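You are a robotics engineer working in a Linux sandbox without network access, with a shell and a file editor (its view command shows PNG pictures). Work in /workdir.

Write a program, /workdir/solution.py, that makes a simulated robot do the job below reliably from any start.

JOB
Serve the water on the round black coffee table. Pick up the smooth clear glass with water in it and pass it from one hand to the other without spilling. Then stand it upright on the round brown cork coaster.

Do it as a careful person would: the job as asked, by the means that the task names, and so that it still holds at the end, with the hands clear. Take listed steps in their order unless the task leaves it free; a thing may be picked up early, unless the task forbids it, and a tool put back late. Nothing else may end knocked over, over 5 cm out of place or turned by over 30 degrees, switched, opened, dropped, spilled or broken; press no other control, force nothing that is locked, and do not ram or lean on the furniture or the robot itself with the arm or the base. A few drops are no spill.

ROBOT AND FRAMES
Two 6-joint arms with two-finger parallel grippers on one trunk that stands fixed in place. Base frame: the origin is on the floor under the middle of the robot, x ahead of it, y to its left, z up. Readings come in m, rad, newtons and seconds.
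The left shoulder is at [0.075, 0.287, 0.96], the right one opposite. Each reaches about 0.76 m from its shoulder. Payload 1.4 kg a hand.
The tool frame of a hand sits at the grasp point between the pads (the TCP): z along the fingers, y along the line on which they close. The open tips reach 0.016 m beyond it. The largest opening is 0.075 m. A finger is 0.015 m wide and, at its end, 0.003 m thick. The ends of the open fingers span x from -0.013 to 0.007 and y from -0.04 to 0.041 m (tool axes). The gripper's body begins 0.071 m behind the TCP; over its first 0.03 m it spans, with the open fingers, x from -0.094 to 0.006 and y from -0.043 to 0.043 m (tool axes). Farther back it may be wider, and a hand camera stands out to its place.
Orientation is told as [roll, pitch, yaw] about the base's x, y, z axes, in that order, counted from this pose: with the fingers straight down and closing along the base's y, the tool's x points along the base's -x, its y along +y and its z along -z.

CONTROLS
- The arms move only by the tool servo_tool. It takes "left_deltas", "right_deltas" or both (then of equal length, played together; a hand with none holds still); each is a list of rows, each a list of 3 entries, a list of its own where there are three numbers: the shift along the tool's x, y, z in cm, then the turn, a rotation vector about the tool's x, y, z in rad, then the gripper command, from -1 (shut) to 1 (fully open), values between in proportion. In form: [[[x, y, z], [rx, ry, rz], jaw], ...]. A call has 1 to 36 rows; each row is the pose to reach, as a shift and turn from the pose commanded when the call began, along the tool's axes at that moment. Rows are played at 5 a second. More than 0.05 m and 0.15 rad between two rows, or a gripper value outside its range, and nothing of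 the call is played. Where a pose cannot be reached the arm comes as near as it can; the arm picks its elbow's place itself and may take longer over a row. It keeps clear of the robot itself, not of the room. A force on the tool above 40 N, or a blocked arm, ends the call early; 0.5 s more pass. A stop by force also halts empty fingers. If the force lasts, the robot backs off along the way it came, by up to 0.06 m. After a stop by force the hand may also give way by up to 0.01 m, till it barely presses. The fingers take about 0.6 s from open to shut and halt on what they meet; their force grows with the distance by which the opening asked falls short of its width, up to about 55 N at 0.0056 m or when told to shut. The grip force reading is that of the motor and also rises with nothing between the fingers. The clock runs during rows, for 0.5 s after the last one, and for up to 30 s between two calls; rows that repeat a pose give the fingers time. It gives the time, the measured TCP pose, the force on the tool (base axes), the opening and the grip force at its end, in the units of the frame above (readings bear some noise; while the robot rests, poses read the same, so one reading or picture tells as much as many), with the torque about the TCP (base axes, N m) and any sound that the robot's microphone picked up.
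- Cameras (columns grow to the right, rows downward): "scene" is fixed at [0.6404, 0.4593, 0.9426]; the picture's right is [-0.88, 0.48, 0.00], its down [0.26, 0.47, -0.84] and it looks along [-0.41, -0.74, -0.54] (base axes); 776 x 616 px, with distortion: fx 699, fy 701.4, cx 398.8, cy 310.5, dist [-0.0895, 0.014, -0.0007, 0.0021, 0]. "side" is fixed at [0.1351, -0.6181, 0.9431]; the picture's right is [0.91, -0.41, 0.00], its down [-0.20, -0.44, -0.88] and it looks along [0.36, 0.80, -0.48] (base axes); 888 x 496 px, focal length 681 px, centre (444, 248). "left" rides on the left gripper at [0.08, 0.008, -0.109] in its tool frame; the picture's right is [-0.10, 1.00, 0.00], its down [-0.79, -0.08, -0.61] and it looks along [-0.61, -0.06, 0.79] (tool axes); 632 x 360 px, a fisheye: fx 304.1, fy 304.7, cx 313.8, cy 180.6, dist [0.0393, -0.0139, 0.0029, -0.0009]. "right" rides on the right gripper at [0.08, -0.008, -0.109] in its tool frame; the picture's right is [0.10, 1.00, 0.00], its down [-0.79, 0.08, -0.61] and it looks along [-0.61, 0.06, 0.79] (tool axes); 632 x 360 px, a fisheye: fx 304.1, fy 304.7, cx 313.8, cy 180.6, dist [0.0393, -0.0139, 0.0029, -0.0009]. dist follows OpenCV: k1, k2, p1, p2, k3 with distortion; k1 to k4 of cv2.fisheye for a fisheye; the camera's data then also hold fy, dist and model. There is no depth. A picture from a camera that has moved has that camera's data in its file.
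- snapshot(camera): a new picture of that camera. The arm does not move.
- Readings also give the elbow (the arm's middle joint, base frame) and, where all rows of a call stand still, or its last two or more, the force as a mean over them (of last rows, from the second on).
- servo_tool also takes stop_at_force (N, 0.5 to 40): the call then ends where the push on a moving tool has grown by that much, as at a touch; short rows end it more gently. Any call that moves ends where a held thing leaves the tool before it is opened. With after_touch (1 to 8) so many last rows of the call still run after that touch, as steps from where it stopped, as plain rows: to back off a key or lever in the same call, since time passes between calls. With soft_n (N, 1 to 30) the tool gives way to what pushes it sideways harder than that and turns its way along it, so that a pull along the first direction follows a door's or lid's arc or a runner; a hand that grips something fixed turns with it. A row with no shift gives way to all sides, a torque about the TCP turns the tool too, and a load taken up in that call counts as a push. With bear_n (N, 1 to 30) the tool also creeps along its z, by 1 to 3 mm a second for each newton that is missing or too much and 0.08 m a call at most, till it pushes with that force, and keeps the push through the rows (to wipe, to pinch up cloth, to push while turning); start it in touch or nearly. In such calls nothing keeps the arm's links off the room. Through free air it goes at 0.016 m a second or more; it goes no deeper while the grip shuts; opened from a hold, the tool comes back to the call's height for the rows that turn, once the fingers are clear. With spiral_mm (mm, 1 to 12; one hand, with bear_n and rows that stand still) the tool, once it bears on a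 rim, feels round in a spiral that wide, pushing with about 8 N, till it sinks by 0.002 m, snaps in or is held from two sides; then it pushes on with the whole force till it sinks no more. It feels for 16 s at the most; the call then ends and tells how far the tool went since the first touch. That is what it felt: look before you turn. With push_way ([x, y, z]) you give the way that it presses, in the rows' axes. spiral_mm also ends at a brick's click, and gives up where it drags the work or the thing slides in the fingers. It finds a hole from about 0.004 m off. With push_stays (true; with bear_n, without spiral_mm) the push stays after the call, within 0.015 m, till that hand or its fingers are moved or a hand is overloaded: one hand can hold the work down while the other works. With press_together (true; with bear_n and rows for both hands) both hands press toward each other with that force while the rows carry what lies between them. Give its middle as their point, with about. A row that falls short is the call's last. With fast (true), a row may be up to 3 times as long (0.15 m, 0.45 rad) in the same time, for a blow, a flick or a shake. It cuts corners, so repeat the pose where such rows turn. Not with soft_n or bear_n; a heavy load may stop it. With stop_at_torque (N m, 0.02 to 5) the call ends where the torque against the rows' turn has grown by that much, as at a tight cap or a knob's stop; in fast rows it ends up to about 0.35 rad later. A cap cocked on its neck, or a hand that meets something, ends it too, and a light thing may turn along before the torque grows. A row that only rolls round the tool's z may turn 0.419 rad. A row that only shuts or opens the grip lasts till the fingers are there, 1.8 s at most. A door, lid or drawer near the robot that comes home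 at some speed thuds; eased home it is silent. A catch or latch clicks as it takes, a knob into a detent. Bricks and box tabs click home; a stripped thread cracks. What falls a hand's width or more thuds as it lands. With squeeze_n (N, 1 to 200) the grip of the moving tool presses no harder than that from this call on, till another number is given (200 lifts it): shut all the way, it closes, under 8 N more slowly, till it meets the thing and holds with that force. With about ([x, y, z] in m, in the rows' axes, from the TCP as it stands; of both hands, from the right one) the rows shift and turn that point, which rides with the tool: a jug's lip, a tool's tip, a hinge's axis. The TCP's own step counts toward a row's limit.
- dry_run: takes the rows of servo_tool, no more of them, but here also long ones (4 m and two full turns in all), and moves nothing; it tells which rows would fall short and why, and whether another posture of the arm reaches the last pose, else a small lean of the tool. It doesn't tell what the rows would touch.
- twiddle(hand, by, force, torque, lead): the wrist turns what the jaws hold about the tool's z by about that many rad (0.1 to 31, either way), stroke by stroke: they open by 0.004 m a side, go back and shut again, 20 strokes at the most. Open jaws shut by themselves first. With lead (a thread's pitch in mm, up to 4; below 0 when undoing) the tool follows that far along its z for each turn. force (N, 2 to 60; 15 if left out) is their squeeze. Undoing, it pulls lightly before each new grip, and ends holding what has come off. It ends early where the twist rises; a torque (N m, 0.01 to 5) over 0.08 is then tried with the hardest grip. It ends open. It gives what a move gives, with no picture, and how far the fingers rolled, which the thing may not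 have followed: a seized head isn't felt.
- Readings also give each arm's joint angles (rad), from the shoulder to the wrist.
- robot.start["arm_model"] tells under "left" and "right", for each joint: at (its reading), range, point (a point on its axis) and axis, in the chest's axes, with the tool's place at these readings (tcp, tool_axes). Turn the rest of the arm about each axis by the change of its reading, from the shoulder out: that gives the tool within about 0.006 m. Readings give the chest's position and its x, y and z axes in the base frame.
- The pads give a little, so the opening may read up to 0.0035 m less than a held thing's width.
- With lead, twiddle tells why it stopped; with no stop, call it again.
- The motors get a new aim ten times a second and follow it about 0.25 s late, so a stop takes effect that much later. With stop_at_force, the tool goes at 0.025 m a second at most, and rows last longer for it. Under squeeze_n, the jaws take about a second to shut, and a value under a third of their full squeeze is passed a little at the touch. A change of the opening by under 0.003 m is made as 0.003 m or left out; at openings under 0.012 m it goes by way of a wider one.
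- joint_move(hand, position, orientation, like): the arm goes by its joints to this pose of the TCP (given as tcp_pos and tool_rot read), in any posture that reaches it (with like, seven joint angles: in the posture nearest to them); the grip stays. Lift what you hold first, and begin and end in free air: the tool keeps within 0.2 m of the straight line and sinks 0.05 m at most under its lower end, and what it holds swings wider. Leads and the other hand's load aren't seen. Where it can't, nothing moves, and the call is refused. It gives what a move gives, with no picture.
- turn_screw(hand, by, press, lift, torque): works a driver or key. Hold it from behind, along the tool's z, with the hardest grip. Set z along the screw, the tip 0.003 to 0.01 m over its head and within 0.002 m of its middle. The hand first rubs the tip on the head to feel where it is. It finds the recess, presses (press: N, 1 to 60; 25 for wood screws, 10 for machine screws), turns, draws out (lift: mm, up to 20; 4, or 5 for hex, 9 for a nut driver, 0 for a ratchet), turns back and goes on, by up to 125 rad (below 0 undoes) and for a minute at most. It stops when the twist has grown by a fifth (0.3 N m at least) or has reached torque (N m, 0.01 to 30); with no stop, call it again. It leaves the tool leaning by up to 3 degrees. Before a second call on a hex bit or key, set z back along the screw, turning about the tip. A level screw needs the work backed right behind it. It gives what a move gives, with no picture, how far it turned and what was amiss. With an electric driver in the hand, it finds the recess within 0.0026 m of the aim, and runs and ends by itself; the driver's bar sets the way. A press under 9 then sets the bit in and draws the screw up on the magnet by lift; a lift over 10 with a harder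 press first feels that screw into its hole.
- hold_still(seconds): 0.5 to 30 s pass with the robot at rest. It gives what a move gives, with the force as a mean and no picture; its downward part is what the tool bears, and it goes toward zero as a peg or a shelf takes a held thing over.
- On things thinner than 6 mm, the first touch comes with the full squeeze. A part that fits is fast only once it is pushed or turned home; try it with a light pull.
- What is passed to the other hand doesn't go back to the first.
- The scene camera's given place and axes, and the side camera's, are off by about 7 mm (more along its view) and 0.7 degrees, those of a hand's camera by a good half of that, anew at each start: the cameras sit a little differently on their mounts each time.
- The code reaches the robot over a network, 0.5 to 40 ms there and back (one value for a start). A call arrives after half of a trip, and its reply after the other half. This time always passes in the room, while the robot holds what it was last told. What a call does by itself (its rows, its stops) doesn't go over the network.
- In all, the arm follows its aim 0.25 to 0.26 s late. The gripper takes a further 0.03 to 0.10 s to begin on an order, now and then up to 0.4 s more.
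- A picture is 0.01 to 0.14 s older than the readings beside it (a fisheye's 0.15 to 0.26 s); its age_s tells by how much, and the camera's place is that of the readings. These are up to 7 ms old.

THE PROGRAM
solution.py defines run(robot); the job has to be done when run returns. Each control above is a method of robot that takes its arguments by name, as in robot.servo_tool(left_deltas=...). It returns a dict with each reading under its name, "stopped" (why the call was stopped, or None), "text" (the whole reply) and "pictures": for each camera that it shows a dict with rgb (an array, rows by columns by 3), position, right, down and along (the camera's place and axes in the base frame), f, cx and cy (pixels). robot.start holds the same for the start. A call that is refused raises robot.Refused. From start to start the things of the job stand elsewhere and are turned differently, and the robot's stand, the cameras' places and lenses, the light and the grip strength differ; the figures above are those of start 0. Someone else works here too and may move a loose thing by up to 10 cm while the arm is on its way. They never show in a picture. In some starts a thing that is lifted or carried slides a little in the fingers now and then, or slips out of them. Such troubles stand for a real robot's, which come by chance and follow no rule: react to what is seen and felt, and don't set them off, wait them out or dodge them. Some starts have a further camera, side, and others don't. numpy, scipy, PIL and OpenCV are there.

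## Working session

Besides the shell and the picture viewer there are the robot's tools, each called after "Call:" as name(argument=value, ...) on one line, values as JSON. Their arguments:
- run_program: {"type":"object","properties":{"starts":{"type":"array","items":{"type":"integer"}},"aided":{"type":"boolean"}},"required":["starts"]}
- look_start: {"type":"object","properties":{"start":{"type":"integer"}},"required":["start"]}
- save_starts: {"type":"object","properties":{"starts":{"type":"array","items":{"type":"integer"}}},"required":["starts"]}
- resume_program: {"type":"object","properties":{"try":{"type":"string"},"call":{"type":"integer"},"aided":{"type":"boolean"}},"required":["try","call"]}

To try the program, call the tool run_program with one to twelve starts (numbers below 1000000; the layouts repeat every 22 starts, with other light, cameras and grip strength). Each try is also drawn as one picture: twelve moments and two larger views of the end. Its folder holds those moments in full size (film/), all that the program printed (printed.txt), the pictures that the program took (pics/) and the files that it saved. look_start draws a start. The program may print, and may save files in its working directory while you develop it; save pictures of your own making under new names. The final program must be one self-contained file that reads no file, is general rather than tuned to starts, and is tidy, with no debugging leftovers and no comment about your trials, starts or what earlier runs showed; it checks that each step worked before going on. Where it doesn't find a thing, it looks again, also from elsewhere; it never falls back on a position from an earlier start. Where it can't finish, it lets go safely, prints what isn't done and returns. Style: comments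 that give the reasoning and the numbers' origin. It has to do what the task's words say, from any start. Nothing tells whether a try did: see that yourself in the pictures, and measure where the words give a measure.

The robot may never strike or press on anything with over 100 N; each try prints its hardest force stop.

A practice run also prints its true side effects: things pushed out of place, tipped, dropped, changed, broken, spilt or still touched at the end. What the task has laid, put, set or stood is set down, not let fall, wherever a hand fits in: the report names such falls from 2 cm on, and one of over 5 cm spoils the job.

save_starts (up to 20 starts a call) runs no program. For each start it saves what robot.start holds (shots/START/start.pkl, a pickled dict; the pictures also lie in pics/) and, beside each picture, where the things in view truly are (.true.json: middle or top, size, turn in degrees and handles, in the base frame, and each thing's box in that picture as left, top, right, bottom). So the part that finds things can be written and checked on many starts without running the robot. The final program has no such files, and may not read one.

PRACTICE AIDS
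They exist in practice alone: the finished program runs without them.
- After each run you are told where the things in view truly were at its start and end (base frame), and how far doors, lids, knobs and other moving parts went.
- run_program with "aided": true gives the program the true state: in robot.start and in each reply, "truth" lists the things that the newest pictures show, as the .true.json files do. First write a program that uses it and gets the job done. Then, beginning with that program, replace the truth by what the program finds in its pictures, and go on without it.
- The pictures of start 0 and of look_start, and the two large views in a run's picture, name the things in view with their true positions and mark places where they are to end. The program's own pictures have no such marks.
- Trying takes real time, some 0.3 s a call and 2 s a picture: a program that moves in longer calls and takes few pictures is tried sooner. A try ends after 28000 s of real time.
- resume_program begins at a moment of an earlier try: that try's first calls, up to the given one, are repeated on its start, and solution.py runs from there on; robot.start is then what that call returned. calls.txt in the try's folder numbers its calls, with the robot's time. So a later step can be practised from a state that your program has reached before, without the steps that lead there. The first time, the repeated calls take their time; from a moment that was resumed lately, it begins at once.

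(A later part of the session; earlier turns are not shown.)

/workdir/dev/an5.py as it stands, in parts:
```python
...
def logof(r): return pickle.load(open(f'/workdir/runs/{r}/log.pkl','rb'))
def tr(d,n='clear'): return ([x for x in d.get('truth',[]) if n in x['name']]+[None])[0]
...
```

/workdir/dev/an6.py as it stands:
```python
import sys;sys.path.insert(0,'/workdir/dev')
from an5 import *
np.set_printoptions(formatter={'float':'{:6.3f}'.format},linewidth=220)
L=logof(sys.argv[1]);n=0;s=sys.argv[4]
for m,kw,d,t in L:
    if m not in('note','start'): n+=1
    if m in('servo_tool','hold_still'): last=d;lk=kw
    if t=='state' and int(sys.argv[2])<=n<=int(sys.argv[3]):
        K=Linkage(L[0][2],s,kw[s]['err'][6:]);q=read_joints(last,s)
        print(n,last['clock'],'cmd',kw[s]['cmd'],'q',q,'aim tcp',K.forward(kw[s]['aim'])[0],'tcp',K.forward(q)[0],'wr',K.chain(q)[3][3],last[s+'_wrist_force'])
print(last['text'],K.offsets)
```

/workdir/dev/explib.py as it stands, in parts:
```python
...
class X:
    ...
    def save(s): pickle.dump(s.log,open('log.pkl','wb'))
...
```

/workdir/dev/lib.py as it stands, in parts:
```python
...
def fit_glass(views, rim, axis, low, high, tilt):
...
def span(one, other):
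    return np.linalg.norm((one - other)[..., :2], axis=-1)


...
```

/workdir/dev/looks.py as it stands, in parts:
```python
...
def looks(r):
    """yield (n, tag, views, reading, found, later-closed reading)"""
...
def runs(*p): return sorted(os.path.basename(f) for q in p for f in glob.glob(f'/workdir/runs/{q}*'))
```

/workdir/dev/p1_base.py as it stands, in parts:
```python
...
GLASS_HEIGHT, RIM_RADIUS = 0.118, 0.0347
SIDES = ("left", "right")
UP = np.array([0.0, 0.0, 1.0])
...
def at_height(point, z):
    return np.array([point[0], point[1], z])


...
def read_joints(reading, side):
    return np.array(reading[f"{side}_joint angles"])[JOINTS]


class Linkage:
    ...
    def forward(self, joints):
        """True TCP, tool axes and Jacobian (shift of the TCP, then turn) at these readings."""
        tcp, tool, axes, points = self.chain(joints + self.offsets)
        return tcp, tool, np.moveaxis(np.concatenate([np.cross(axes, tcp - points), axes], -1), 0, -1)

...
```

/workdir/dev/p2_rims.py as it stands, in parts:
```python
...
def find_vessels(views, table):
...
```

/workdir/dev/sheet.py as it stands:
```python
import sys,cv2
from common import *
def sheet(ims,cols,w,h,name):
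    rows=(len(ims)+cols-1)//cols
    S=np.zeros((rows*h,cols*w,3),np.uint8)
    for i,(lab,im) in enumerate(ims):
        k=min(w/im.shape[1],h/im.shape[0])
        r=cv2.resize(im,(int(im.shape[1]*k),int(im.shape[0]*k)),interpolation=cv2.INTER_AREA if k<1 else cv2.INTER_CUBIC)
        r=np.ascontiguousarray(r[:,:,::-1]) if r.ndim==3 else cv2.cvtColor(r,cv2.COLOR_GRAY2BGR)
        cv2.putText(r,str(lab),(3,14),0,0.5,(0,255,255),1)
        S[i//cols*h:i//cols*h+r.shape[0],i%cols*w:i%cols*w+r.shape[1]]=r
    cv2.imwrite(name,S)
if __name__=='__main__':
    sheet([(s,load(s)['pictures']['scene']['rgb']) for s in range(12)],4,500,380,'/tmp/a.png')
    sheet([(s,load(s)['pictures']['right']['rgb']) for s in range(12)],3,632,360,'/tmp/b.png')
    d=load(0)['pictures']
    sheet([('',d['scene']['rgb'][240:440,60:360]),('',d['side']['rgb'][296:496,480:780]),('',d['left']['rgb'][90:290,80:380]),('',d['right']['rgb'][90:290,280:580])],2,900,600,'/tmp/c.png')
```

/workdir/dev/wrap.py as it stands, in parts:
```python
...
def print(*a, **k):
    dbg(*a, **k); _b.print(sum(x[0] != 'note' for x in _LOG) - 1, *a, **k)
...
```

```bash
cd /workdir/dev; cat > an7.py <<'E'
from an5 import *
import os
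for r in sorted(os.listdir('../runs')):
    if not any(r.startswith(a) for a in sys.argv[1:]) or not os.path.exists(f'../runs/{r}/log.pkl'): continue
    L=logof(r);base=None
    for m,kw,d,t in L:
        if m in('servo_tool','hold_still'): last=d;tag=t;lk=kw
        if t=='state' and 'pass_over' in tag:
            out=[]
            for cal in (1,0):
                P={s:Linkage(L[0][2],s,cal*kw[s]['err'][6:]).forward(read_joints(last,s))[:2] for s in SIDES}
                g='right' ; o='left'
                c=P[g][0]+P[g][1]@[-.094,0,-.071]
                out.append(1000*(c-P[o][0])@P[o][1])
                if cal: gp=P[g][0];ln=np.degrees(np.arccos(-P[g][1][2,2]))
            if g+'_deltas' in lk: base=gp
            if 'close_on' in tag: print(r,tag.split('>')[-2],'true',out[0],'read',out[1],'defl',1000*(gp-base),'lean %.1f'%ln,tr(last) and tr(last)['tilt'])
E
python an7.py 012 013 014; python an6.py 014_start203 118 118 left | head -5; grep -n "would meet" -r ../runs/014_start203/calls.txt | head
```

```text
012_start0 move true [ -34  -82  -81] read [ -37  -86  -93] defl [  -1    1   -1] lean 71.3 1
012_start0 stay true [ -36  -82  -84] read [ -38  -86  -96] defl [  -0    2    1] lean 71.7 6
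012_start109 move true [ -46  -78  -86] read [ -39  -72  -74] defl [  -1    1   -0] lean 71.7 1
012_start109 stay true [ -53  -78  -87] read [ -46  -71  -76] defl [  -2    2    1] lean 72.0 5
012_start6 move true [ -39  -73  -83] read [ -29  -69  -92] defl [  -1   -0   -1] lean 70.0 2
012_start6 stay true [ -41  -73  -86] read [ -30  -69  -94] defl [  -1    1    0] lean 70.3 4
013_start102 move true [ -32  -84  -84] read [ -31  -77  -84] defl [   0    0    0] lean 71.7 1
013_start102 stay true [ -37  -84  -86] read [ -36  -77  -86] defl [  -1    1    1] lean 72.0 4
013_start104 move true [ -40  -75  -85] read [ -35  -67  -89] defl [  -0   -0   -1] lean 71.7 1
013_start104 stay true [ -41  -76  -88] read [ -36  -68  -91] defl [  -0    1    0] lean 71.9 5
013_start107 move true [ -40  -73  -83] read [ -39  -70  -82] defl [  -1    1   -1] lean 71.6 2
013_start107 stay true [ -42  -75  -88] read [ -40  -72  -86] defl [  -1    1    0] lean 71.9 5
013_start108 move true [ -40  -72  -86] read [ -37  -74  -83] defl [   0    0   -1] lean 73.1 2
013_start108 stay true [ -45  -73  -90] read [ -42  -75  -86] defl [  -0    2    1] lean 73.7 6
013_start110 move true [ -32  -81  -84] read [ -36  -85  -95] defl [   0    1   -0] lean 73.4 1
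013_start110 stay true [ -31  -81  -86] read [ -36  -85  -97] defl [   1    1    2] lean 73.8 6
013_start13 move true [ -43  -75  -85] read [ -37  -73  -77] defl [  -0    1    1] lean 72.2 2
013_start13 stay true [ -45  -75  -88] read [ -39  -74  -80] defl [   1    2    3] lean 72.7 5
013_start14 move true [ -44  -70  -88] read [ -42  -64  -83] defl [   0    1    1] lean 70.8 1
013_start14 stay true [ -48  -71  -91] read [ -47  -64  -86] defl [  -1    2    2] lean 71.2 5
013_start18 move true [ -37  -82  -85] read [ -38  -79  -87] defl [  -1    0   -1] lean 71.1 2
013_start18 stay true [ -41  -83  -87] read [ -42  -80  -89] defl [  -1    2    0] lean 71.5 5
013_start3 move true [ -40  -72  -87] read [ -38  -70  -90] defl [   0    1    1] lean 71.0 2
013_start3 stay true [ -40  -73  -90] read [ -38  -71  -94] defl [   0    2    1] lean 71.1 5
014_start105 move true [ -42  -72  -86] read [ -42  -60  -88] defl [   0    1    1] lean 68.6 2
014_start105 stay true [ -44  -72  -88] read [ -44  -61  -90] defl [   0    2    2] lean 68.8 4
014_start107 move true [ -41  -75  -87] read [ -39  -73  -86] defl [   1    0    1] lean 69.5 1
014_start107 stay true [ -42  -76  -89] read [ -40  -73  -88] defl [   1    1    2] lean 69.8 5
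014_start200 move true [ -46  -67  -87] read [ -36  -71  -68] defl [  -1    0   -1] lean 69.3 1
014_start200 stay true [ -56  -66  -88] read [ -47  -71  -68] defl [  -5    1   -1] lean 69.3 5
014_start201 move true [ -42  -70  -89] read [ -40  -70  -91] defl [   0    0    0] lean 70.7 2
014_start201 stay true [ -46  -68  -90] read [ -44  -68  -93] defl [  -1    1    1] lean 70.8 5
014_start202 move true [ -38  -74  -85] read [ -32  -72  -96] defl [  -0   -0   -1] lean 71.2 1
014_start202 stay true [ -35  -75  -89] read [ -29  -72  -99] defl [   3    0    1] lean 71.6 7
014_start203 move true [ -32  -47  -74] read [ -31  -43  -91] defl [ -14  -15  -20] lean 62.8 4
014_start204 move true [ -39  -69  -85] read [ -29  -64  -94] defl [  -0   -0   -0] lean 70.4 0
014_start204 stay true [ -42  -69  -87] read [ -31  -65  -96] defl [  -1    1    0] lean 70.7 5
014_start205 move true [ -41  -71  -88] read [ -40  -75  -69] defl [  -1   -2   -2] lean 70.5 1
014_start205 stay true [ -52  -69  -88] read [ -51  -73  -69] defl [  -6   -0   -3] lean 70.4 5
014_start206 move true [ -39  -70  -81] read [ -43  -67  -72] defl [  -1    0   -1] lean 69.6 1
014_start206 stay true [ -43  -71  -83] read [ -47  -68  -74] defl [  -2    1    0] lean 69.8 5
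014_start207 move true [ -49  -70  -82] read [ -37  -61  -59] defl [   0   -2   -1] lean 70.0 1
014_start207 stay true [ -52  -70  -85] read [ -40  -61  -61] defl [  -2    0   -1] lean 70.1 5
014_start208 move true [ -37  -70  -88] read [ -42  -73  -89] defl [  -1   -0   -1] lean 70.0 1
014_start208 stay true [ -38  -71  -89] read [ -42  -74  -91] defl [  -2    0   -1] lean 70.1 5
014_start209 move true [ -42  -73  -84] read [ -39  -67  -82] defl [  -0   -0   -1] lean 70.5 0
014_start209 stay true [ -45  -72  -86] read [ -42  -66  -84] defl [  -2    1    0] lean 70.8 5
118 131.3 cmd [ 0.692  1.447  1.446 -0.125  1.747  0.424] q [ 0.677  1.372  1.487 -0.117  1.766  0.414] aim tcp [ 0.419  0.017  0.545] tcp [ 0.426  0.020  0.561] wr [ 0.375  0.046  0.793] [-2.9, 5.1, 7.6]
clock: 134.2
left_tcp_pos: [0.429, 0.0223, 0.5565]
left_tool_rot: [0.009, -0.443, -0.227]
left_wrist_force: [-2.5, 5.1, 7.8]
```

```bash
cd /workdir/dev; python an5.py 014_start208 60 84; cp ../solution.py /tmp/sol_keep.py; cat > ../solution.py <<'E'
import numpy as np
from scipy.spatial.transform import Rotation as Ro
def run(robot):
    r=robot.hold_still(seconds=0.5)
    R=Ro.from_euler('xyz',r['left_tool_rot']).as_matrix()@np.diag([-1.,1,-1])
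    p0=np.array(r['left_tcp_pos'])
    def go(v,n=3):
        return robot.servo_tool(left_deltas=[[(100*np.array(v)*min(1,(i+1)/n)).tolist(),[0,0,0],-0.1] for i in range(n+1)])
    for dz in (0.0,-0.015,-0.02,-0.02):
        r=go(R.T@[0,0,dz]); g0=np.array(r['right_tcp_pos']);k=0
        for k in range(1,12 if dz==0 or dz==-0.015 else 8):
            r=go([0,-0.002,0],1)
            d=1000*(np.array(r['right_tcp_pos'])-g0)
            print(dz,k,(1000*(np.array(r['left_tcp_pos'])-p0)@R).round(1),d.round(1))
            if np.abs(d).max()>1: break
        robot.snapshot(camera='scene')
        go([0,0.002*k,0])
E
```

```text
 60  62.7 _over>carry>watch>look |r [   2   -5  -22] ln 71.0 rl -2.0 w 72.2 e [   3   -2    4] t 2 gap 44 
      ## watch right [0.9 0.8 2.2] [-1.2 -0.3  0. ] 0.43 gap 45
      ## coaster [-3.  0.  0.] 0.37
 65  64.7       pass_over>settle |r [   2   -4  -22] ln 70.1 rl -1.5 w 72.2 e [   1   -0    0] t 1 gap 39 
 66  65.7       pass_over>settle |r [   1   -4  -23] ln 70.1 rl -1.3 w 72.2 e [   0    1   -0] t 1 gap 38 
 67  69.0 module>>pass_over>move |r [   1   -4  -22] ln 70.0 rl -1.2 w 72.2 e [  -0    2   -1] t 1 gap 38 
 68  71.2 module>>pass_over>move |r [   1   -4  -22] ln 70.0 rl -1.2 w 72.2 e [  -0    2   -1] |l [   8  -35  -98] ln 24.6 rl -0.0 w 34.0 e [  -3    0   -0] t 1 gap 38 
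 69  72.1       pass_over>settle |r [   1   -4  -22] ln 70.0 rl -1.2 w 72.2 e [  -0    2   -1] |l [   4  -36  -98] ln 25.1 rl  0.0 w 34.0 e [   1    1    1] t 1 gap 38 
 70  73.0       pass_over>settle |r [   1   -4  -22] ln 70.0 rl -1.1 w 72.2 e [  -0    2   -1] |l [   5  -36  -97] ln 25.3 rl  0.1 w 34.0 e [   0    1   -1] t 1 gap 38 
 71  74.1 >>pass_over>watch>look |r [   1   -4  -22] ln 70.0 rl -1.1 w 72.2 e [  -0    2   -1] |l [   5  -36  -97] ln 25.3 rl  0.1 w 34.0 e [   0    1   -1] t 1 gap 38 
      ## watch right [1.9 4.1 1.4] [ 0.3 -0.4 -0. ] 0.45 gap 40
      ## coaster [3. 0. 0.] 0.27
 76  76.5 module>>pass_over>move |r [   1   -4  -23] ln 70.0 rl -1.1 w 72.2 e [  -0    2   -1] |l [   4  -34  -98] ln 25.1 rl -0.0 w 34.0 e [  -1    0   -1] t 1 gap 37 
 77  81.3 ass_over>close_on>move |r [   1   -4  -23] ln 70.0 rl -1.1 w 72.2 e [  -0    2   -1] |l [   3  -34  -40] ln 25.1 rl -0.0 w 34.0 e [   0    0    0] t 1 gap 37 
 78  82.8 _over>close_on>set_jaw |r [  -0   -4  -22] ln 70.1 rl -0.9 w 72.2 e [  -0    3   -1] |l [   2  -38  -38] ln 25.2 rl  0.6 w  7.0 e [   0    2   -1] t 5 gap 38 
 79  83.8 module>>pass_over>look |r [  -0   -4  -22] ln 70.1 rl -0.9 w 72.2 e [  -0    3   -1] |l [   2  -38  -38] ln 25.2 rl  0.6 w  7.0 e [   0    2   -1] t 5 gap 38 
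 84  85.8 pass_over>shift_weight |r [   1   -5  -21] ln 69.9 rl -0.6 w 72.2 e [  -1    4   -2] |l [   2  -36  -38] ln 24.9 rl  0.5 w  7.0 e [   0   -0   -1] t 5 gap 38 
```

Call:
resume_program(try="014_start208", call=76, aided=true)

```text
start 208: the program ran to its end; ended at 122 s after 49 calls; force stops 0; side effects: glass clear is still touched; picture: runs/015_start208/film.png
truly, at the start (base frame, m): used clear glass middle [0.376, -0.01, 0.484], turned 155.0 degrees; coaster middle [0.47, 0.085, 0.428], turned 48.0 degrees; used amber glass middle [0.587, -0.093, 0.486], turned 45.0 degrees; used paper cup middle [0.543, 0.172, 0.464], turned 10.0 degrees; used smoked glass middle [0.678, 0.13, 0.486], turned 45.0 degrees; used paper cup middle [0.675, 0.029, 0.464], turned 165.0 degrees
truly, at the end (base frame, m): used clear glass middle [0.464, 0.084, 0.519], turned 135.0 degrees; coaster middle [0.47, 0.085, 0.428], turned 48.0 degrees; used paper cup middle [0.543, 0.172, 0.464], turned 10.0 degrees; used smoked glass middle [0.678, 0.13, 0.486], turned 45.0 degrees; used amber glass middle [0.587, -0.093, 0.486], turned 45.0 degrees; used paper cup middle [0.675, 0.029, 0.464], turned 165.0 degrees; round coffee table middle [0.542, 0.037, 0.212], turned 45.0 degrees
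0.0 1 [-0.7 -2.4  0.3] [ 0.  -0.1  0. ]
0.0 2 [-1.2 -4.1  0.3] [-0.1 -0.1 -0.1]
0.0 3 [-1.4 -6.   0.4] [-0.1 -0.1 -0.1]
0.0 4 [-1.4 -8.2  0.5] [-0.2 -0.1 -0.2]
0.0 5 [ -1.7 -10.5   0.4] [-0.2 -0.1 -0.3]
0.0 6 [ -1.5 -12.2   0.6] [-0.2 -0.2 -0.3]
0.0 7 [ -1.4 -14.    0.6] [-0.2 -0.1 -0.3]
0.0 8 [ -1.6 -16.9   0.9] [-0.2 -0.1 -0.3]
0.0 9 [ -1.4 -18.9   0.8] [-0.3 -0.1 -0.4]
0.0 10 [ -1.5 -20.    0.9] [-0.3 -0.1 -0.4]
0.0 11 [ -1.5 -22.3   0.9] [-0.4 -0.2 -0.5]
-0.015 1 [ 6.7 -2.3 13.9] [ 0.   0.  -0.1]
-0.015 2 [ 6.1 -3.1 13.9] [-0.1 -0.1 -0.1]
-0.015 3 [ 6.3 -5.1 14. ] [-0.1 -0.1 -0.2]
-0.015 4 [ 5.3 -7.6 14.3] [-0.1 -0.1 -0.2]
-0.015 5 [ 5.4 -9.5 14.5] [-0.3 -0.2 -0.4]
-0.015 6 [  5.2 -11.6  14.4] [-0.3 -0.2 -0.5]
-0.015 7 [  5.  -13.9  14.8] [-0.4 -0.3 -0.5]
-0.015 8 [  5.  -15.5  14.4] [-0.4 -0.3 -0.6]
-0.015 9 [  5.  -18.2  14.7] [-0.4 -0.3 -0.6]
-0.015 10 [  5.2 -19.8  15. ] [-0.5 -0.3 -0.6]
-0.015 11 [  5.  -21.7  14.9] [-0.4 -0.5 -0.6]
-0.02 1 [14.1 -1.4 32.4] [-0.1  0.   0. ]
-0.02 2 [13.2 -2.6 32.7] [-0.2  0.   0. ]
-0.02 3 [13.1 -3.7 32.8] [-0.3 -0.1  0. ]
-0.02 4 [13.3 -5.5 32.9] [-0.3 -0.1 -0.1]
-0.02 5 [13.  -8.1 33. ] [-0.4 -0.1 -0.2]
-0.02 6 [ 13.  -10.4  33. ] [-0.4 -0.2 -0.2]
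-0.02 7 [ 12.7 -13.1  33.1] [-0.5 -0.2 -0.3]
-0.02 1 [20.4 -1.4 50.3] [-0.1  0.  -0.1]
-0.02 2 [20.9 -2.2 51.1] [-0.1  0.  -0.1]
-0.02 3 [20.7 -3.7 51.3] [-0.2  0.  -0.2]
-0.02 4 [20.1 -5.9 51.5] [-0.2  0.  -0.2]
-0.02 5 [19.4 -8.2 51.5] [-0.2  0.  -0.3]
-0.02 6 [ 19.2 -10.3  51.9] [-0.3 -0.1 -0.3]
-0.02 7 [ 19.6 -12.4  51.8] [-0.3 -0.1 -0.4]
```

```bash
cd /workdir/dev; cp /tmp/sol_keep.py ../solution.py; cat shows3.py; ls ../runs/014_start203/pics | tail -12; ls ../runs/014_start203/film; ls ../runs/015_start208/pics | tail
```

```text
from an5 import *
r=sys.argv[1];L=logof(r);n=0;ims=[];lo,hi=map(int,sys.argv[2:4]);st=L[0][2];cams={c:Camera(st,c) for c in st['pictures']}
for m,kw,d,t in L:
    if m not in('note','start'): n+=1
    if m in('servo_tool','hold_still'): last=d
    if m=='note' and t=='state': S=kw
    if m=='snapshot' and lo<=n<=hi:
        c=kw['camera'];im=bright(d['pictures'][c]['rgb'],.6)
        if c not in SIDES:
            p=min((read_pose(last,s)[0] for s in SIDES),key=lambda p:p[2]);u=project(d['pictures'][c],p+.02*UP).astype(int)+400
            im=np.pad(im,((400,400),(400,400),(0,0)))[u[1]-150:u[1]+150,u[0]-200:u[0]+200]
        else: im=im[:,76:556]
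        if im.size: ims.append((f'{n} {c}',im))
k=1 if len(ims)>8 else 1.0
sheet(ims,len(cams),480,360,'/tmp/a.png')
116_left.json
116_left.png
117_side.json
117_side.png
126_scene.json
126_scene.png
127_right.json
127_right.png
128_left.json
128_left.png
129_side.json
129_side.png
00_0s.png
01_10s.png
02_30s.png
03_41s.png
04_55s.png
05_73s.png
06_79s.png
07_96s.png
08_103s.png
09_109s.png
10_125s.png
11_134s.png
105_scene.json
105_scene.png
121_scene.json
121_scene.png
132_scene.json
132_scene.png
143_scene.json
143_scene.png
```

```bash
cd /workdir/dev; python - <<'E'
from PIL import Image
d='../runs/014_start203/pics/'
ims=[Image.open(d+f) for f in ('126_scene.png','129_side.png','127_right.png','128_left.png')]
import numpy as np
W=Image.new('RGB',(1700,1000))
for im,p in zip(ims,[(0,0),(800,0),(0,630),(800,630)]):
    a=(255*(np.array(im.convert('RGB'))/255.)**.6).astype('uint8');W.paste(Image.fromarray(a),p)
W.save('/tmp/a.png')
E
```

```text
(no output)
```

View /tmp/a.png

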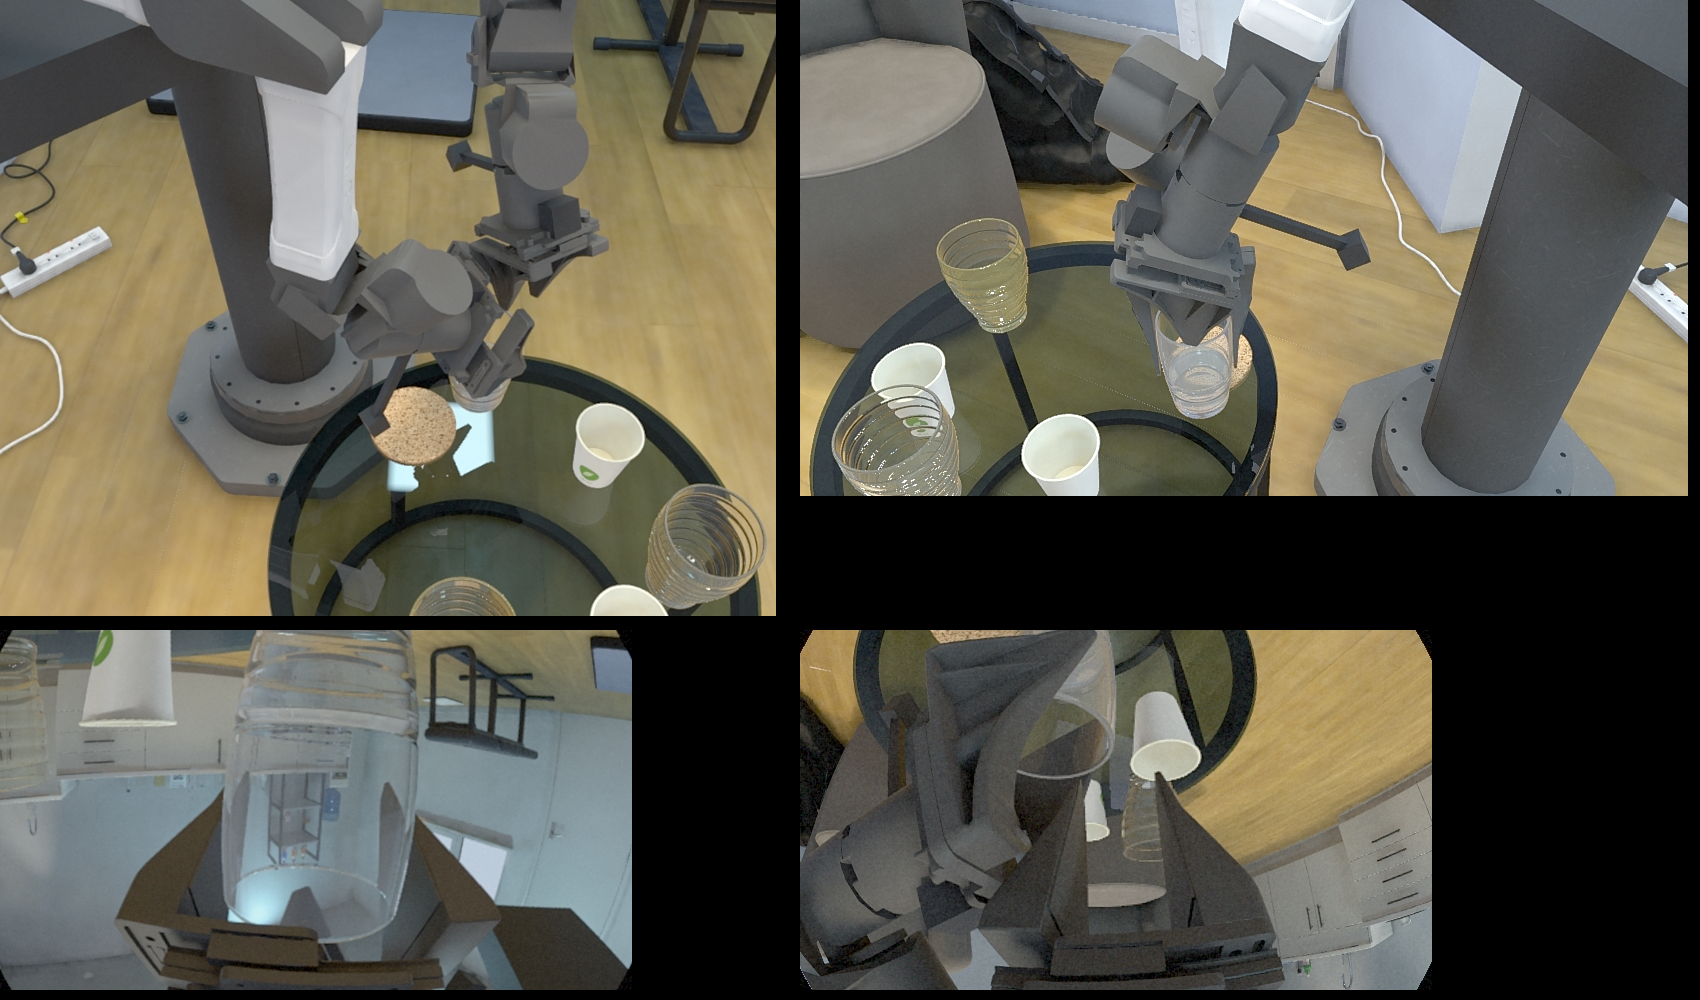

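```bash
cd /workdir/dev; cat > an8.py <<'E'
# did anything move without the robot? prints every jump of a thing's true place
from an5 import *
import os
for r in sorted(os.listdir('../runs')):
    if not any(r.startswith(a) for a in sys.argv[1:]) or not os.path.exists(f'../runs/{r}/log.pkl'): continue
    L=logof(r);seen={};n=0;held=False
    for m,kw,d,t in L:
        if m not in('note','start'): n+=1
        if 'close_on' in t: held=True
        for x in d.get('truth',[]):
            c=np.array(x['centre']);old=seen.setdefault(x['name'],[])
            if len(old)<(2 if 'cup' in x['name'] else 1):
                if all(np.linalg.norm(c-o)>.003 for o in old): old.append(c)
            elif all(np.linalg.norm(c-o)>.003 for o in old) and not(held and 'clear' in x['name']):
                print(r,n,t[-30:],x['name'],1000*old[-1],1000*c);old.append(c)
E
python an8.py 012 013 014; python - <<'E'
import sys;sys.path.insert(0,'/workdir/dev')
from an5 import *
L=logof('014_start203');n=0
for m,kw,d,t in L:
    if m not in('note','start'): n+=1
    if m=='servo_tool' and n in(118,119,120): print(n,[l for l in d['text'].split('\n') if not l.startswith(('left_','right_','chest'))][:3], kw if n>118 else '')
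E
```

```text
118 ['clock: 131.3', 'left hand out of reach, approached as far as the arm can: row 17 (row 17: the arm would meet the other arm; short by 0.004 m and 0.0 rad)', "left joints allow a turn about the tool's z of: [0.0, -1.571]"] 
119 ['clock: 132.1', 'left hand out of reach, approached as far as the arm can: row 1 (row 1: the arm would meet the other arm; short by 0.004 m and 0.0 rad)', "left joints allow a turn about the tool's z of: [0.0, -1.571]"] {'left_deltas': [[[0.2770070969343503, -0.002475399923139997, 0.2463729376154796], [-0.004368106402138774, 0.00020111920618597932, -0.0014721688494080815], -0.1], [[0.2770070969343503, -0.002475399923139997, 0.2463729376154796], [-0.004368106402138774, 0.00020111920618597932, -0.0014721688494080815], -0.1], [[0.2770070969343503, -0.002475399923139997, 0.2463729376154796], [-0.004368106402138774, 0.00020111920618597932, -0.0014721688494080815], -0.1], [[0.2770070969343503, -0.002475399923139997, 0.2463729376154796], [-0.004368106402138774, 0.00020111920618597932, -0.0014721688494080815], -0.1]]}
120 ['clock: 132.8', 'left hand out of reach, approached as far as the arm can: row 1 (row 1: the arm would meet the other arm; short by 0.004 m and 0.0 rad)', "left joints allow a turn about the tool's z of: [0.0, -1.571]"] {'left_deltas': [[[0.2770070969343503, -0.002475399923139997, 0.2463729376154796], [-0.004368106402138774, 0.00020111920618597932, -0.0014721688494080815], -0.1], [[0.2770070969343503, -0.002475399923139997, 0.2463729376154796], [-0.004368106402138774, 0.00020111920618597932, -0.0014721688494080815], -0.1], [[0.2770070969343503, -0.002475399923139997, 0.2463729376154796], [-0.004368106402138774, 0.00020111920618597932, -0.0014721688494080815], -0.1], [[0.2770070969343503, -0.002475399923139997, 0.2463729376154796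], [-0.004368106402138774, 0.00020111920618597932, -0.0014721688494080815], -0.1]]}
```

```bash
cd /workdir/dev; cat looks.py; cat t_lat.py | head -30; cat t_plan.py
```

```text
from an5 import *
def looks(r):
    """yield (n, tag, views, reading, found, later-closed reading)"""
    L=logof(r);st=L[0][2];n=0;found=None;out=[]
    for i,(m,kw,d,t) in enumerate(L):
        if m not in('note','start'): n+=1
        if m in('servo_tool','hold_still'): last=d;tag=t
        if t=='found': found=kw
        if t=='look':
            cams={c:Camera(st,c) for c in st['pictures']}
            for c in cams: cams[c].error[:]=kw['errs'][c]
            closed=next((x[2] for x in L[i:] if 'close_on>set_jaw' in x[3]),None)
            out.append(dict(n=n,tag=tag,views=[],reading=last,found=found,closed=closed,truth=[],start=st))
        if m=='snapshot': out[-1]['views'].append(View(cams[kw['camera']],d['pictures'][kw['camera']],last));out[-1]['truth']+=d.get('truth',[])
    return out
def runs(*p): return sorted(os.path.basename(f) for q in p for f in glob.glob(f'/workdir/runs/{q}*'))
from looks import *
import lib
from multiprocessing import Pool
np.set_printoptions(formatter={'float':'{:4.1f}'.format},linewidth=250)
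D=[];W=[]
for r in runs('012','013'):
  for k in looks(r):
    V=k['views']
    if k['tag'].endswith('pick_up>look'):
      own=[v for v in V if v.camera.name=='right'][0];g=k['found']['g']+GLASS_HEIGHT*UP
      if own.tcp[2]<.53:
        p,R,_=own.camera.linkage.forward(read_joints(k['closed'],'right'));true=(tr(k)['centre']-own.tcp)@own.tool[:,1]-(tr(k['closed'])['centre']-p)@R[:,1]
        D.append((own,g,true))
    if k['tag'].endswith('pass_over>watch>look'):
        W.append((V,tr(k)['centre']+at_height(k['found']['C']-tr(k,'coaster')['centre'],0),tr(k)['tilt']))
def f(P):
    cv2.setNumThreads(0)
    lib.OUT,lib.WALL,lib.MED,lib.SIG,lib.RIDGE0=P
    w=np.array([.01,.01,.006]);F=[fit_glass([own],g,UP,-w,w,.12) for own,g,_ in D]
    e=np.array([1000*((rim-.04*ax-own.tcp)@own.tool[:,1]-true) for (rim,ax,s),(own,g,true) in zip(F,D)])
    o=f"{P} {e} rms {np.sqrt((e**2).mean()):.2f} score {np.mean([f[2] for f in F]):.3f} depth sd {np.std([1000*(rim-g)@level(bearing(own.tool[:,2])) for (rim,ax,s),(own,g,true) in zip(F,D)]):.1f}"
    E=[]
    for V,c,t in W:
        rim,ax,s=fit_glass(V,c+.059*UP,UP,[-.015,-.015,-.04],[.015,.015,.02],.2);E.append([*(1000*(rim-.059*ax-c)),np.degrees(np.arccos(ax[2]))-t,100*s])
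    return o+f" | held mean {np.mean(E,0)} sd {np.std(E,0)}"
if __name__=='__main__':
    with Pool(2) as p:
        for o in p.imap(f,eval(sys.argv[1])): print(o,flush=True)
import time
from common import *;from lib import *
class R: pass
def job(s):
    r=R();r.start=load(s);j=Job(r);j.coaster=at_height(thing(s,'coaster')['centre'],COASTER_TOP);j.foot=at_height(thing(s,'clear')['centre'],TABLE_TOP)
    j.obstacles+=[(at_height(t['centre'],t['foot_top_z'][1]),t['size'][0]/2) for t in all_truth(s) if 'used' in t['name'] and 'clear' not in t['name']]
    j.receiver,j.giver=j.body.hands;return j
ln=lambda g:np.degrees(np.arccos(-g.tool[2,2]))
if __name__=='__main__':
  for s in range(22):
    j=job(s);t=time.process_time();g,h,m=j.choose(j.giver,SIDE_GRIPS,j.foot);j.giver.grip=g;t1=time.process_time()
    m2,spot,h2,p=j.plan_pass();t2=time.process_time();o=''
    for hand,f,hh in ((j.receiver,j.foot,h),(j.receiver,spot,h2),(j.giver,spot,h2-np.pi/2)):
        st,h3,m3=j.choose(hand,LOOKOUTS,f,hh-MIRROR[hand.side]*np.radians(np.arange(80,161,5)));o+=' | %2.0f %4.0f %5.2f'%(ln(st),np.degrees(h3),m3)
    print('%2d'%s,j.foot[:2].round(2),'\tpick ln %2.0f h %3.0f m %.2f | pass %s off %.2f h %3.0f ln %2.0f m %.2f'%(ln(g),np.degrees(h),m,spot[:2].round(2),span(spot,j.coaster),np.degrees(h2),ln(p),m2),o,'%.2f %.2f %.2f'%(t1-t,t2-t1,time.process_time()-t2))
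```

```bash
cd /workdir/dev; cat > t_obs.py <<'E'
from looks import *
from multiprocessing import Pool
import time
def f(r):
    cv2.setNumThreads(0);out=[];K=looks(r);allv=[];sv=[]
    true={}
    for k in K[:4]:
        for t in k['truth']:
            if 'used' in t['name'] and 'clear' not in t['name']: true[tuple(np.round(t['centre'],2))]=t
    for k in K:
        if 'survey' in k['tag']:
            if len(k['views'])>2: allv=[]
            allv+=k['views']
            if len(allv)>=9 and k['found']:
                g=tr(k)['centre']+at_height(k['found']['C']-tr(K[0],'coaster')['centre'],0) if tr(k) else None
                ves=find_vessels(allv,k['found']['T']);top=[(t,s) for kind,t,s in ves if kind[1]==RIM_RADIUS]
                o='%s %d rim %s'%(r,k['n'],top and (1000*(top[0][0]-g-.059*UP),round(float(top[0][1]),2)))
                if top:
                  for V,w in((allv[-4:],.025),(allv,.025),(allv,.012)):
                    w=np.array([w,w,.008]);t=time.process_time();rim,ax,s=fit_glass(V,at_height(top[0][0],g[2]+.059),UP,-w,w,.17)
                    o+=' | %s t %.1f s %.2f %.1fs'%(1000*(rim-.059*ax-g),np.degrees(np.arccos(ax[2])),s,time.process_time()-t)
                sv.append(o)
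            continue
        if not k['found'] or k['tag'].endswith('pass_over>look'): continue
        g=tr(k)['centre']
        for kind,top,s in find_vessels(k['views'],k['found']['T']):
            d=min(span(top,np.array(t['centre'])) for t in true.values())
            out.append((r,k['n'],k['tag'].split('>')[-2],len(k['views']),'true' if d<.03 else 'glass' if span(top,g)<.06 else 'false',float(s),kind[1]))
        out.append((r,k['n'],k['tag'].split('>')[-2],len(k['views']),'count',len(true),0))
    return out,sv
if __name__=='__main__':
    with Pool(2) as p: R=p.map(f,runs('012','013','014'))
    O=sum((o for o,_ in R),[]);pickle.dump(O,open('/tmp/obs.pkl','wb'))
    for _,sv in R: print('\n'.join(sv))
    for tag in('pick_up','watch'):
        tot=sum(o[5] for o in O if o[2]==tag and o[4]=='count')
        for th in(.15,.2,.25,.3,.35): print(tag,th,'true found %.2f'%(sum(o[2]==tag and o[4]=='true' and o[5]>th for o in O)/tot),'false',sum(o[2]==tag and o[4]=='false' and o[5]>th for o in O),'of looks',sum(o[2]==tag and o[4]=='count' for o in O))
E
time python t_obs.py
```

```text
012_start0 126 rim (array([  -1,    2,    0]), 0.51) | [   1   -1   -1] t 0.8 s 0.56 1.1s | [  -0    0   -1] t 0.2 s 0.59 2.9s | [  -0    0   -1] t 0.2 s 0.59 2.4s
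012_start109 126 rim (array([   1,    1,    0]), 0.37) | [   0   -1   -1] t 1.3 s 0.45 1.0s | [  -0   -0   -1] t 0.8 s 0.51 2.8s | [  -0   -0   -1] t 0.8 s 0.51 2.5s
012_start6 120 rim (array([  -0,    0,    0]), 0.36) | [   1   -1   -0] t 0.9 s 0.46 1.0s | [   0   -1   -1] t 1.4 s 0.44 2.4s | [   1   -1   -1] t 1.4 s 0.44 2.4s
013_start102 69 rim (array([   9,   -1,   -3]), 0.27) | [   3    1    0] t 7.0 s 0.45 0.9s | [   3    0   -0] t 7.0 s 0.47 3.6s | [   3    0   -0] t 6.9 s 0.47 2.3s
013_start102 161 rim (array([  -1,   -0,    0]), 0.29) | [  -1   -0   -1] t 0.7 s 0.55 0.7s | [  -0   -0   -1] t 0.3 s 0.49 2.8s | [  -0   -0   -1] t 0.3 s 0.49 2.6s
013_start104 126 rim (array([  -1,   -1,    0]), 0.31) | [   0   -1    1] t 1.0 s 0.46 1.0s | [   0   -0   -0] t 0.7 s 0.45 2.5s | [   0   -0   -0] t 0.5 s 0.45 2.5s

013_start107 126 rim (array([  -2,    1,    0]), 0.22) | [  -3   -1   -1] t 0.8 s 0.29 1.1s | [  -1   -1   -2] t 0.2 s 0.33 2.7s | [  -1   -1   -2] t 0.3 s 0.33 2.7s
013_start107 144 rim (array([  -5,   -2,    0]), 0.21) | [  -6   -1    4] t 0.2 s 0.39 1.0s | [  -8   -1    3] t 0.9 s 0.32 2.7s | [  -8   -1    3] t 0.8 s 0.32 2.5s
013_start108 63 rim (array([  -0,   -0,    0]), 0.47) | [  -0   -1    0] t 0.7 s 0.62 1.0s | [   0   -1   -0] t 0.3 s 0.62 2.7s | [  -0   -1   -0] t 0.3 s 0.62 2.4s
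013_start108 167 rim (array([  -1,    1,    0]), 0.42) | [   1    0   -1] t 0.7 s 0.48 0.9s | [   0   -0   -1] t 0.4 s 0.52 2.4s | [   0   -0   -1] t 0.4 s 0.52 2.4s
013_start110 126 rim (array([  -1,    0,    0]), 0.44) | [  -0    0   -1] t 1.1 s 0.51 0.8s | [  -1    1   -1] t 0.1 s 0.57 2.4s | [  -1    0   -1] t 0.3 s 0.57 2.4s
013_start13 120 rim (array([  -1,    1,    0]), 0.37) | [  -2    8   -5] t 0.4 s 0.24 1.0s | [  -1    0   -1] t 0.6 s 0.35 2.2s | [  -1    0   -1] t 0.5 s 0.35 2.3s
013_start14 120 rim (array([  -0,    1,    0]), 0.33) | [   0    1    1] t 0.5 s 0.44 1.1s | [   0    0   -0] t 0.3 s 0.43 3.0s | [   0    0    0] t 0.3 s 0.43 2.8s
013_start14 138 rim (array([   6,   -1,    0]), 0.3) | [   6   -2    1] t 1.0 s 0.46 1.0s | [   6   -1   -0] t 0.6 s 0.43 2.9s | [   6   -1   -0] t 0.5 s 0.43 2.9s
013_start14 156 rim (array([   6,   -1,    0]), 0.41) | [   5   -3    1] t 1.0 s 0.53 1.1s | [   6   -1   -0] t 0.4 s 0.55 2.5s | [   6   -1   -0] t 0.3 s 0.55 2.4s
013_start18 114 rim (array([   0,   -1,    0]), 0.47) | [   2   -1   -0] t 0.6 s 0.66 0.9s | [   1   -1   -0] t 0.4 s 0.59 2.8s | [   1   -1   -0] t 0.3 s 0.59 2.6s
013_start3 120 rim (array([   1,    1,    0]), 0.47) | [   1    0   -1] t 0.6 s 0.64 1.0s | [   1    1   -1] t 0.2 s 0.61 2.7s | [   1    1   -1] t 0.2 s 0.61 2.7s
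014_start105 124 rim (array([   1,    1,    0]), 0.56) | [   1    1   -1] t 0.3 s 0.63 1.2s | [   1    1   -1] t 0.1 s 0.64 2.6s | [   1    1   -1] t 0.2 s 0.64 2.5s
014_start107 124 rim (array([  -2,    2,    0]), 0.22) | [  -2   -0   -0] t 0.9 s 0.29 1.0s | [  -2    0   -1] t 0.1 s 0.36 2.7s | [  -1    0   -2] t 0.3 s 0.36 2.4s
014_start200 124 rim (array([  -1,    2,    0]), 0.35) | [  -1    1    0] t 0.5 s 0.54 1.1s | [  -1    0   -0] t 0.7 s 0.49 2.5s | [  -1   -0   -0] t 1.0 s 0.49 2.8s
014_start201 67 rim (array([  -1,   -0,    0]), 0.48) | [  -1    0    1] t 0.6 s 0.57 0.9s | [  -1    1   -0] t 0.2 s 0.60 2.6s | [  -1    1   -0] t 0.2 s 0.60 2.2s
014_start201 175 rim (array([   0,    2,    0]), 0.46) | [  -1    0   -0] t 0.6 s 0.58 0.8s | [  -0    1   -0] t 0.4 s 0.60 2.4s | [  -0    1   -0] t 0.3 s 0.60 2.4s
014_start202 124 rim (array([  -3,    1,    0]), 0.46) | [  -2    1   -0] t 0.6 s 0.69 1.0s | [  -2    1   -1] t 0.2 s 0.62 2.5s | [  -2    1   -1] t 0.2 s 0.62 2.5s
014_start203 57 rim (array([   1,   -4,    0]), 0.46) | [  -0   -5    0] t 0.3 s 0.53 0.9s | [   0   -4   -0] t 0.8 s 0.59 2.7s | [   0   -4   -0] t 0.7 s 0.59 2.6s
014_start204 124 rim (array([  -1,    3,    0]), 0.43) | [   0    1   -1] t 0.5 s 0.69 1.0s | [   0    1   -0] t 0.7 s 0.56 2.8s | [  -0    1   -0] t 0.5 s 0.56 2.7s
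014_start205 130 rim (array([  -1,    3,    0]), 0.38) | [   1    2   -0] t 1.2 s 0.60 0.9s | [   1    1   -1] t 1.4 s 0.52 2.5s | [   1    1   -1] t 1.2 s 0.52 2.7s
014_start206 124 rim (array([   1,    1,    0]), 0.35) | [  29  -13    4] t 4.3 s 0.27 1.0s | [   0    1   -0] t 0.1 s 0.40 2.7s | [   0    1    0] t 0.2 s 0.40 2.4s
014_start206 142 rim (array([   1,    1,    0]), 0.47) | [   1    1    0] t 0.6 s 0.57 1.0s | [   1    1   -0] t 0.4 s 0.60 2.8s | [   1    1   -0] t 0.4 s 0.60 2.3s
014_start207 124 rim (array([  -1,   -0,    0]), 0.27) | [  -2    1    2] t 0.9 s 0.29 1.1s | [  -2    1    0] t 0.2 s 0.35 2.5s | [  -2    1   -0] t 0.1 s 0.35 2.7s
014_start208 124 rim (array([   0,    2,    0]), 0.5) | [  -1    2   -1] t 0.3 s 0.64 0.9s | [  -1    2   -1] t 0.0 s 0.61 2.5s | [  -1    2   -1] t 0.1 s 0.61 2.0s
014_start209 124 rim (array([  -1,    2,    0]), 0.48) | [  -1    2   -0] t 0.1 s 0.60 0.7s | [  -1    2    0] t 0.3 s 0.58 2.0s | [  -1    2    0] t 0.4 s 0.58 2.3s
pick_up 0.15 true found 0.87 false 14 of looks 58
pick_up 0.2 true found 0.75 false 0 of looks 58
pick_up 0.25 true found 0.63 false 0 of looks 58
pick_up 0.3 true found 0.45 false 0 of looks 58
pick_up 0.35 true found 0.25 false 0 of looks 58
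watch 0.15 true found 0.84 false 87 of looks 175
watch 0.2 true found 0.74 false 3 of looks 175
watch 0.25 true found 0.61 false 0 of looks 175
watch 0.3 true found 0.45 false 0 of looks 175
watch 0.35 true found 0.26 false 0 of looks 175
real	3m38.610s
user	6m58.111s
sys	0m11.555s
```

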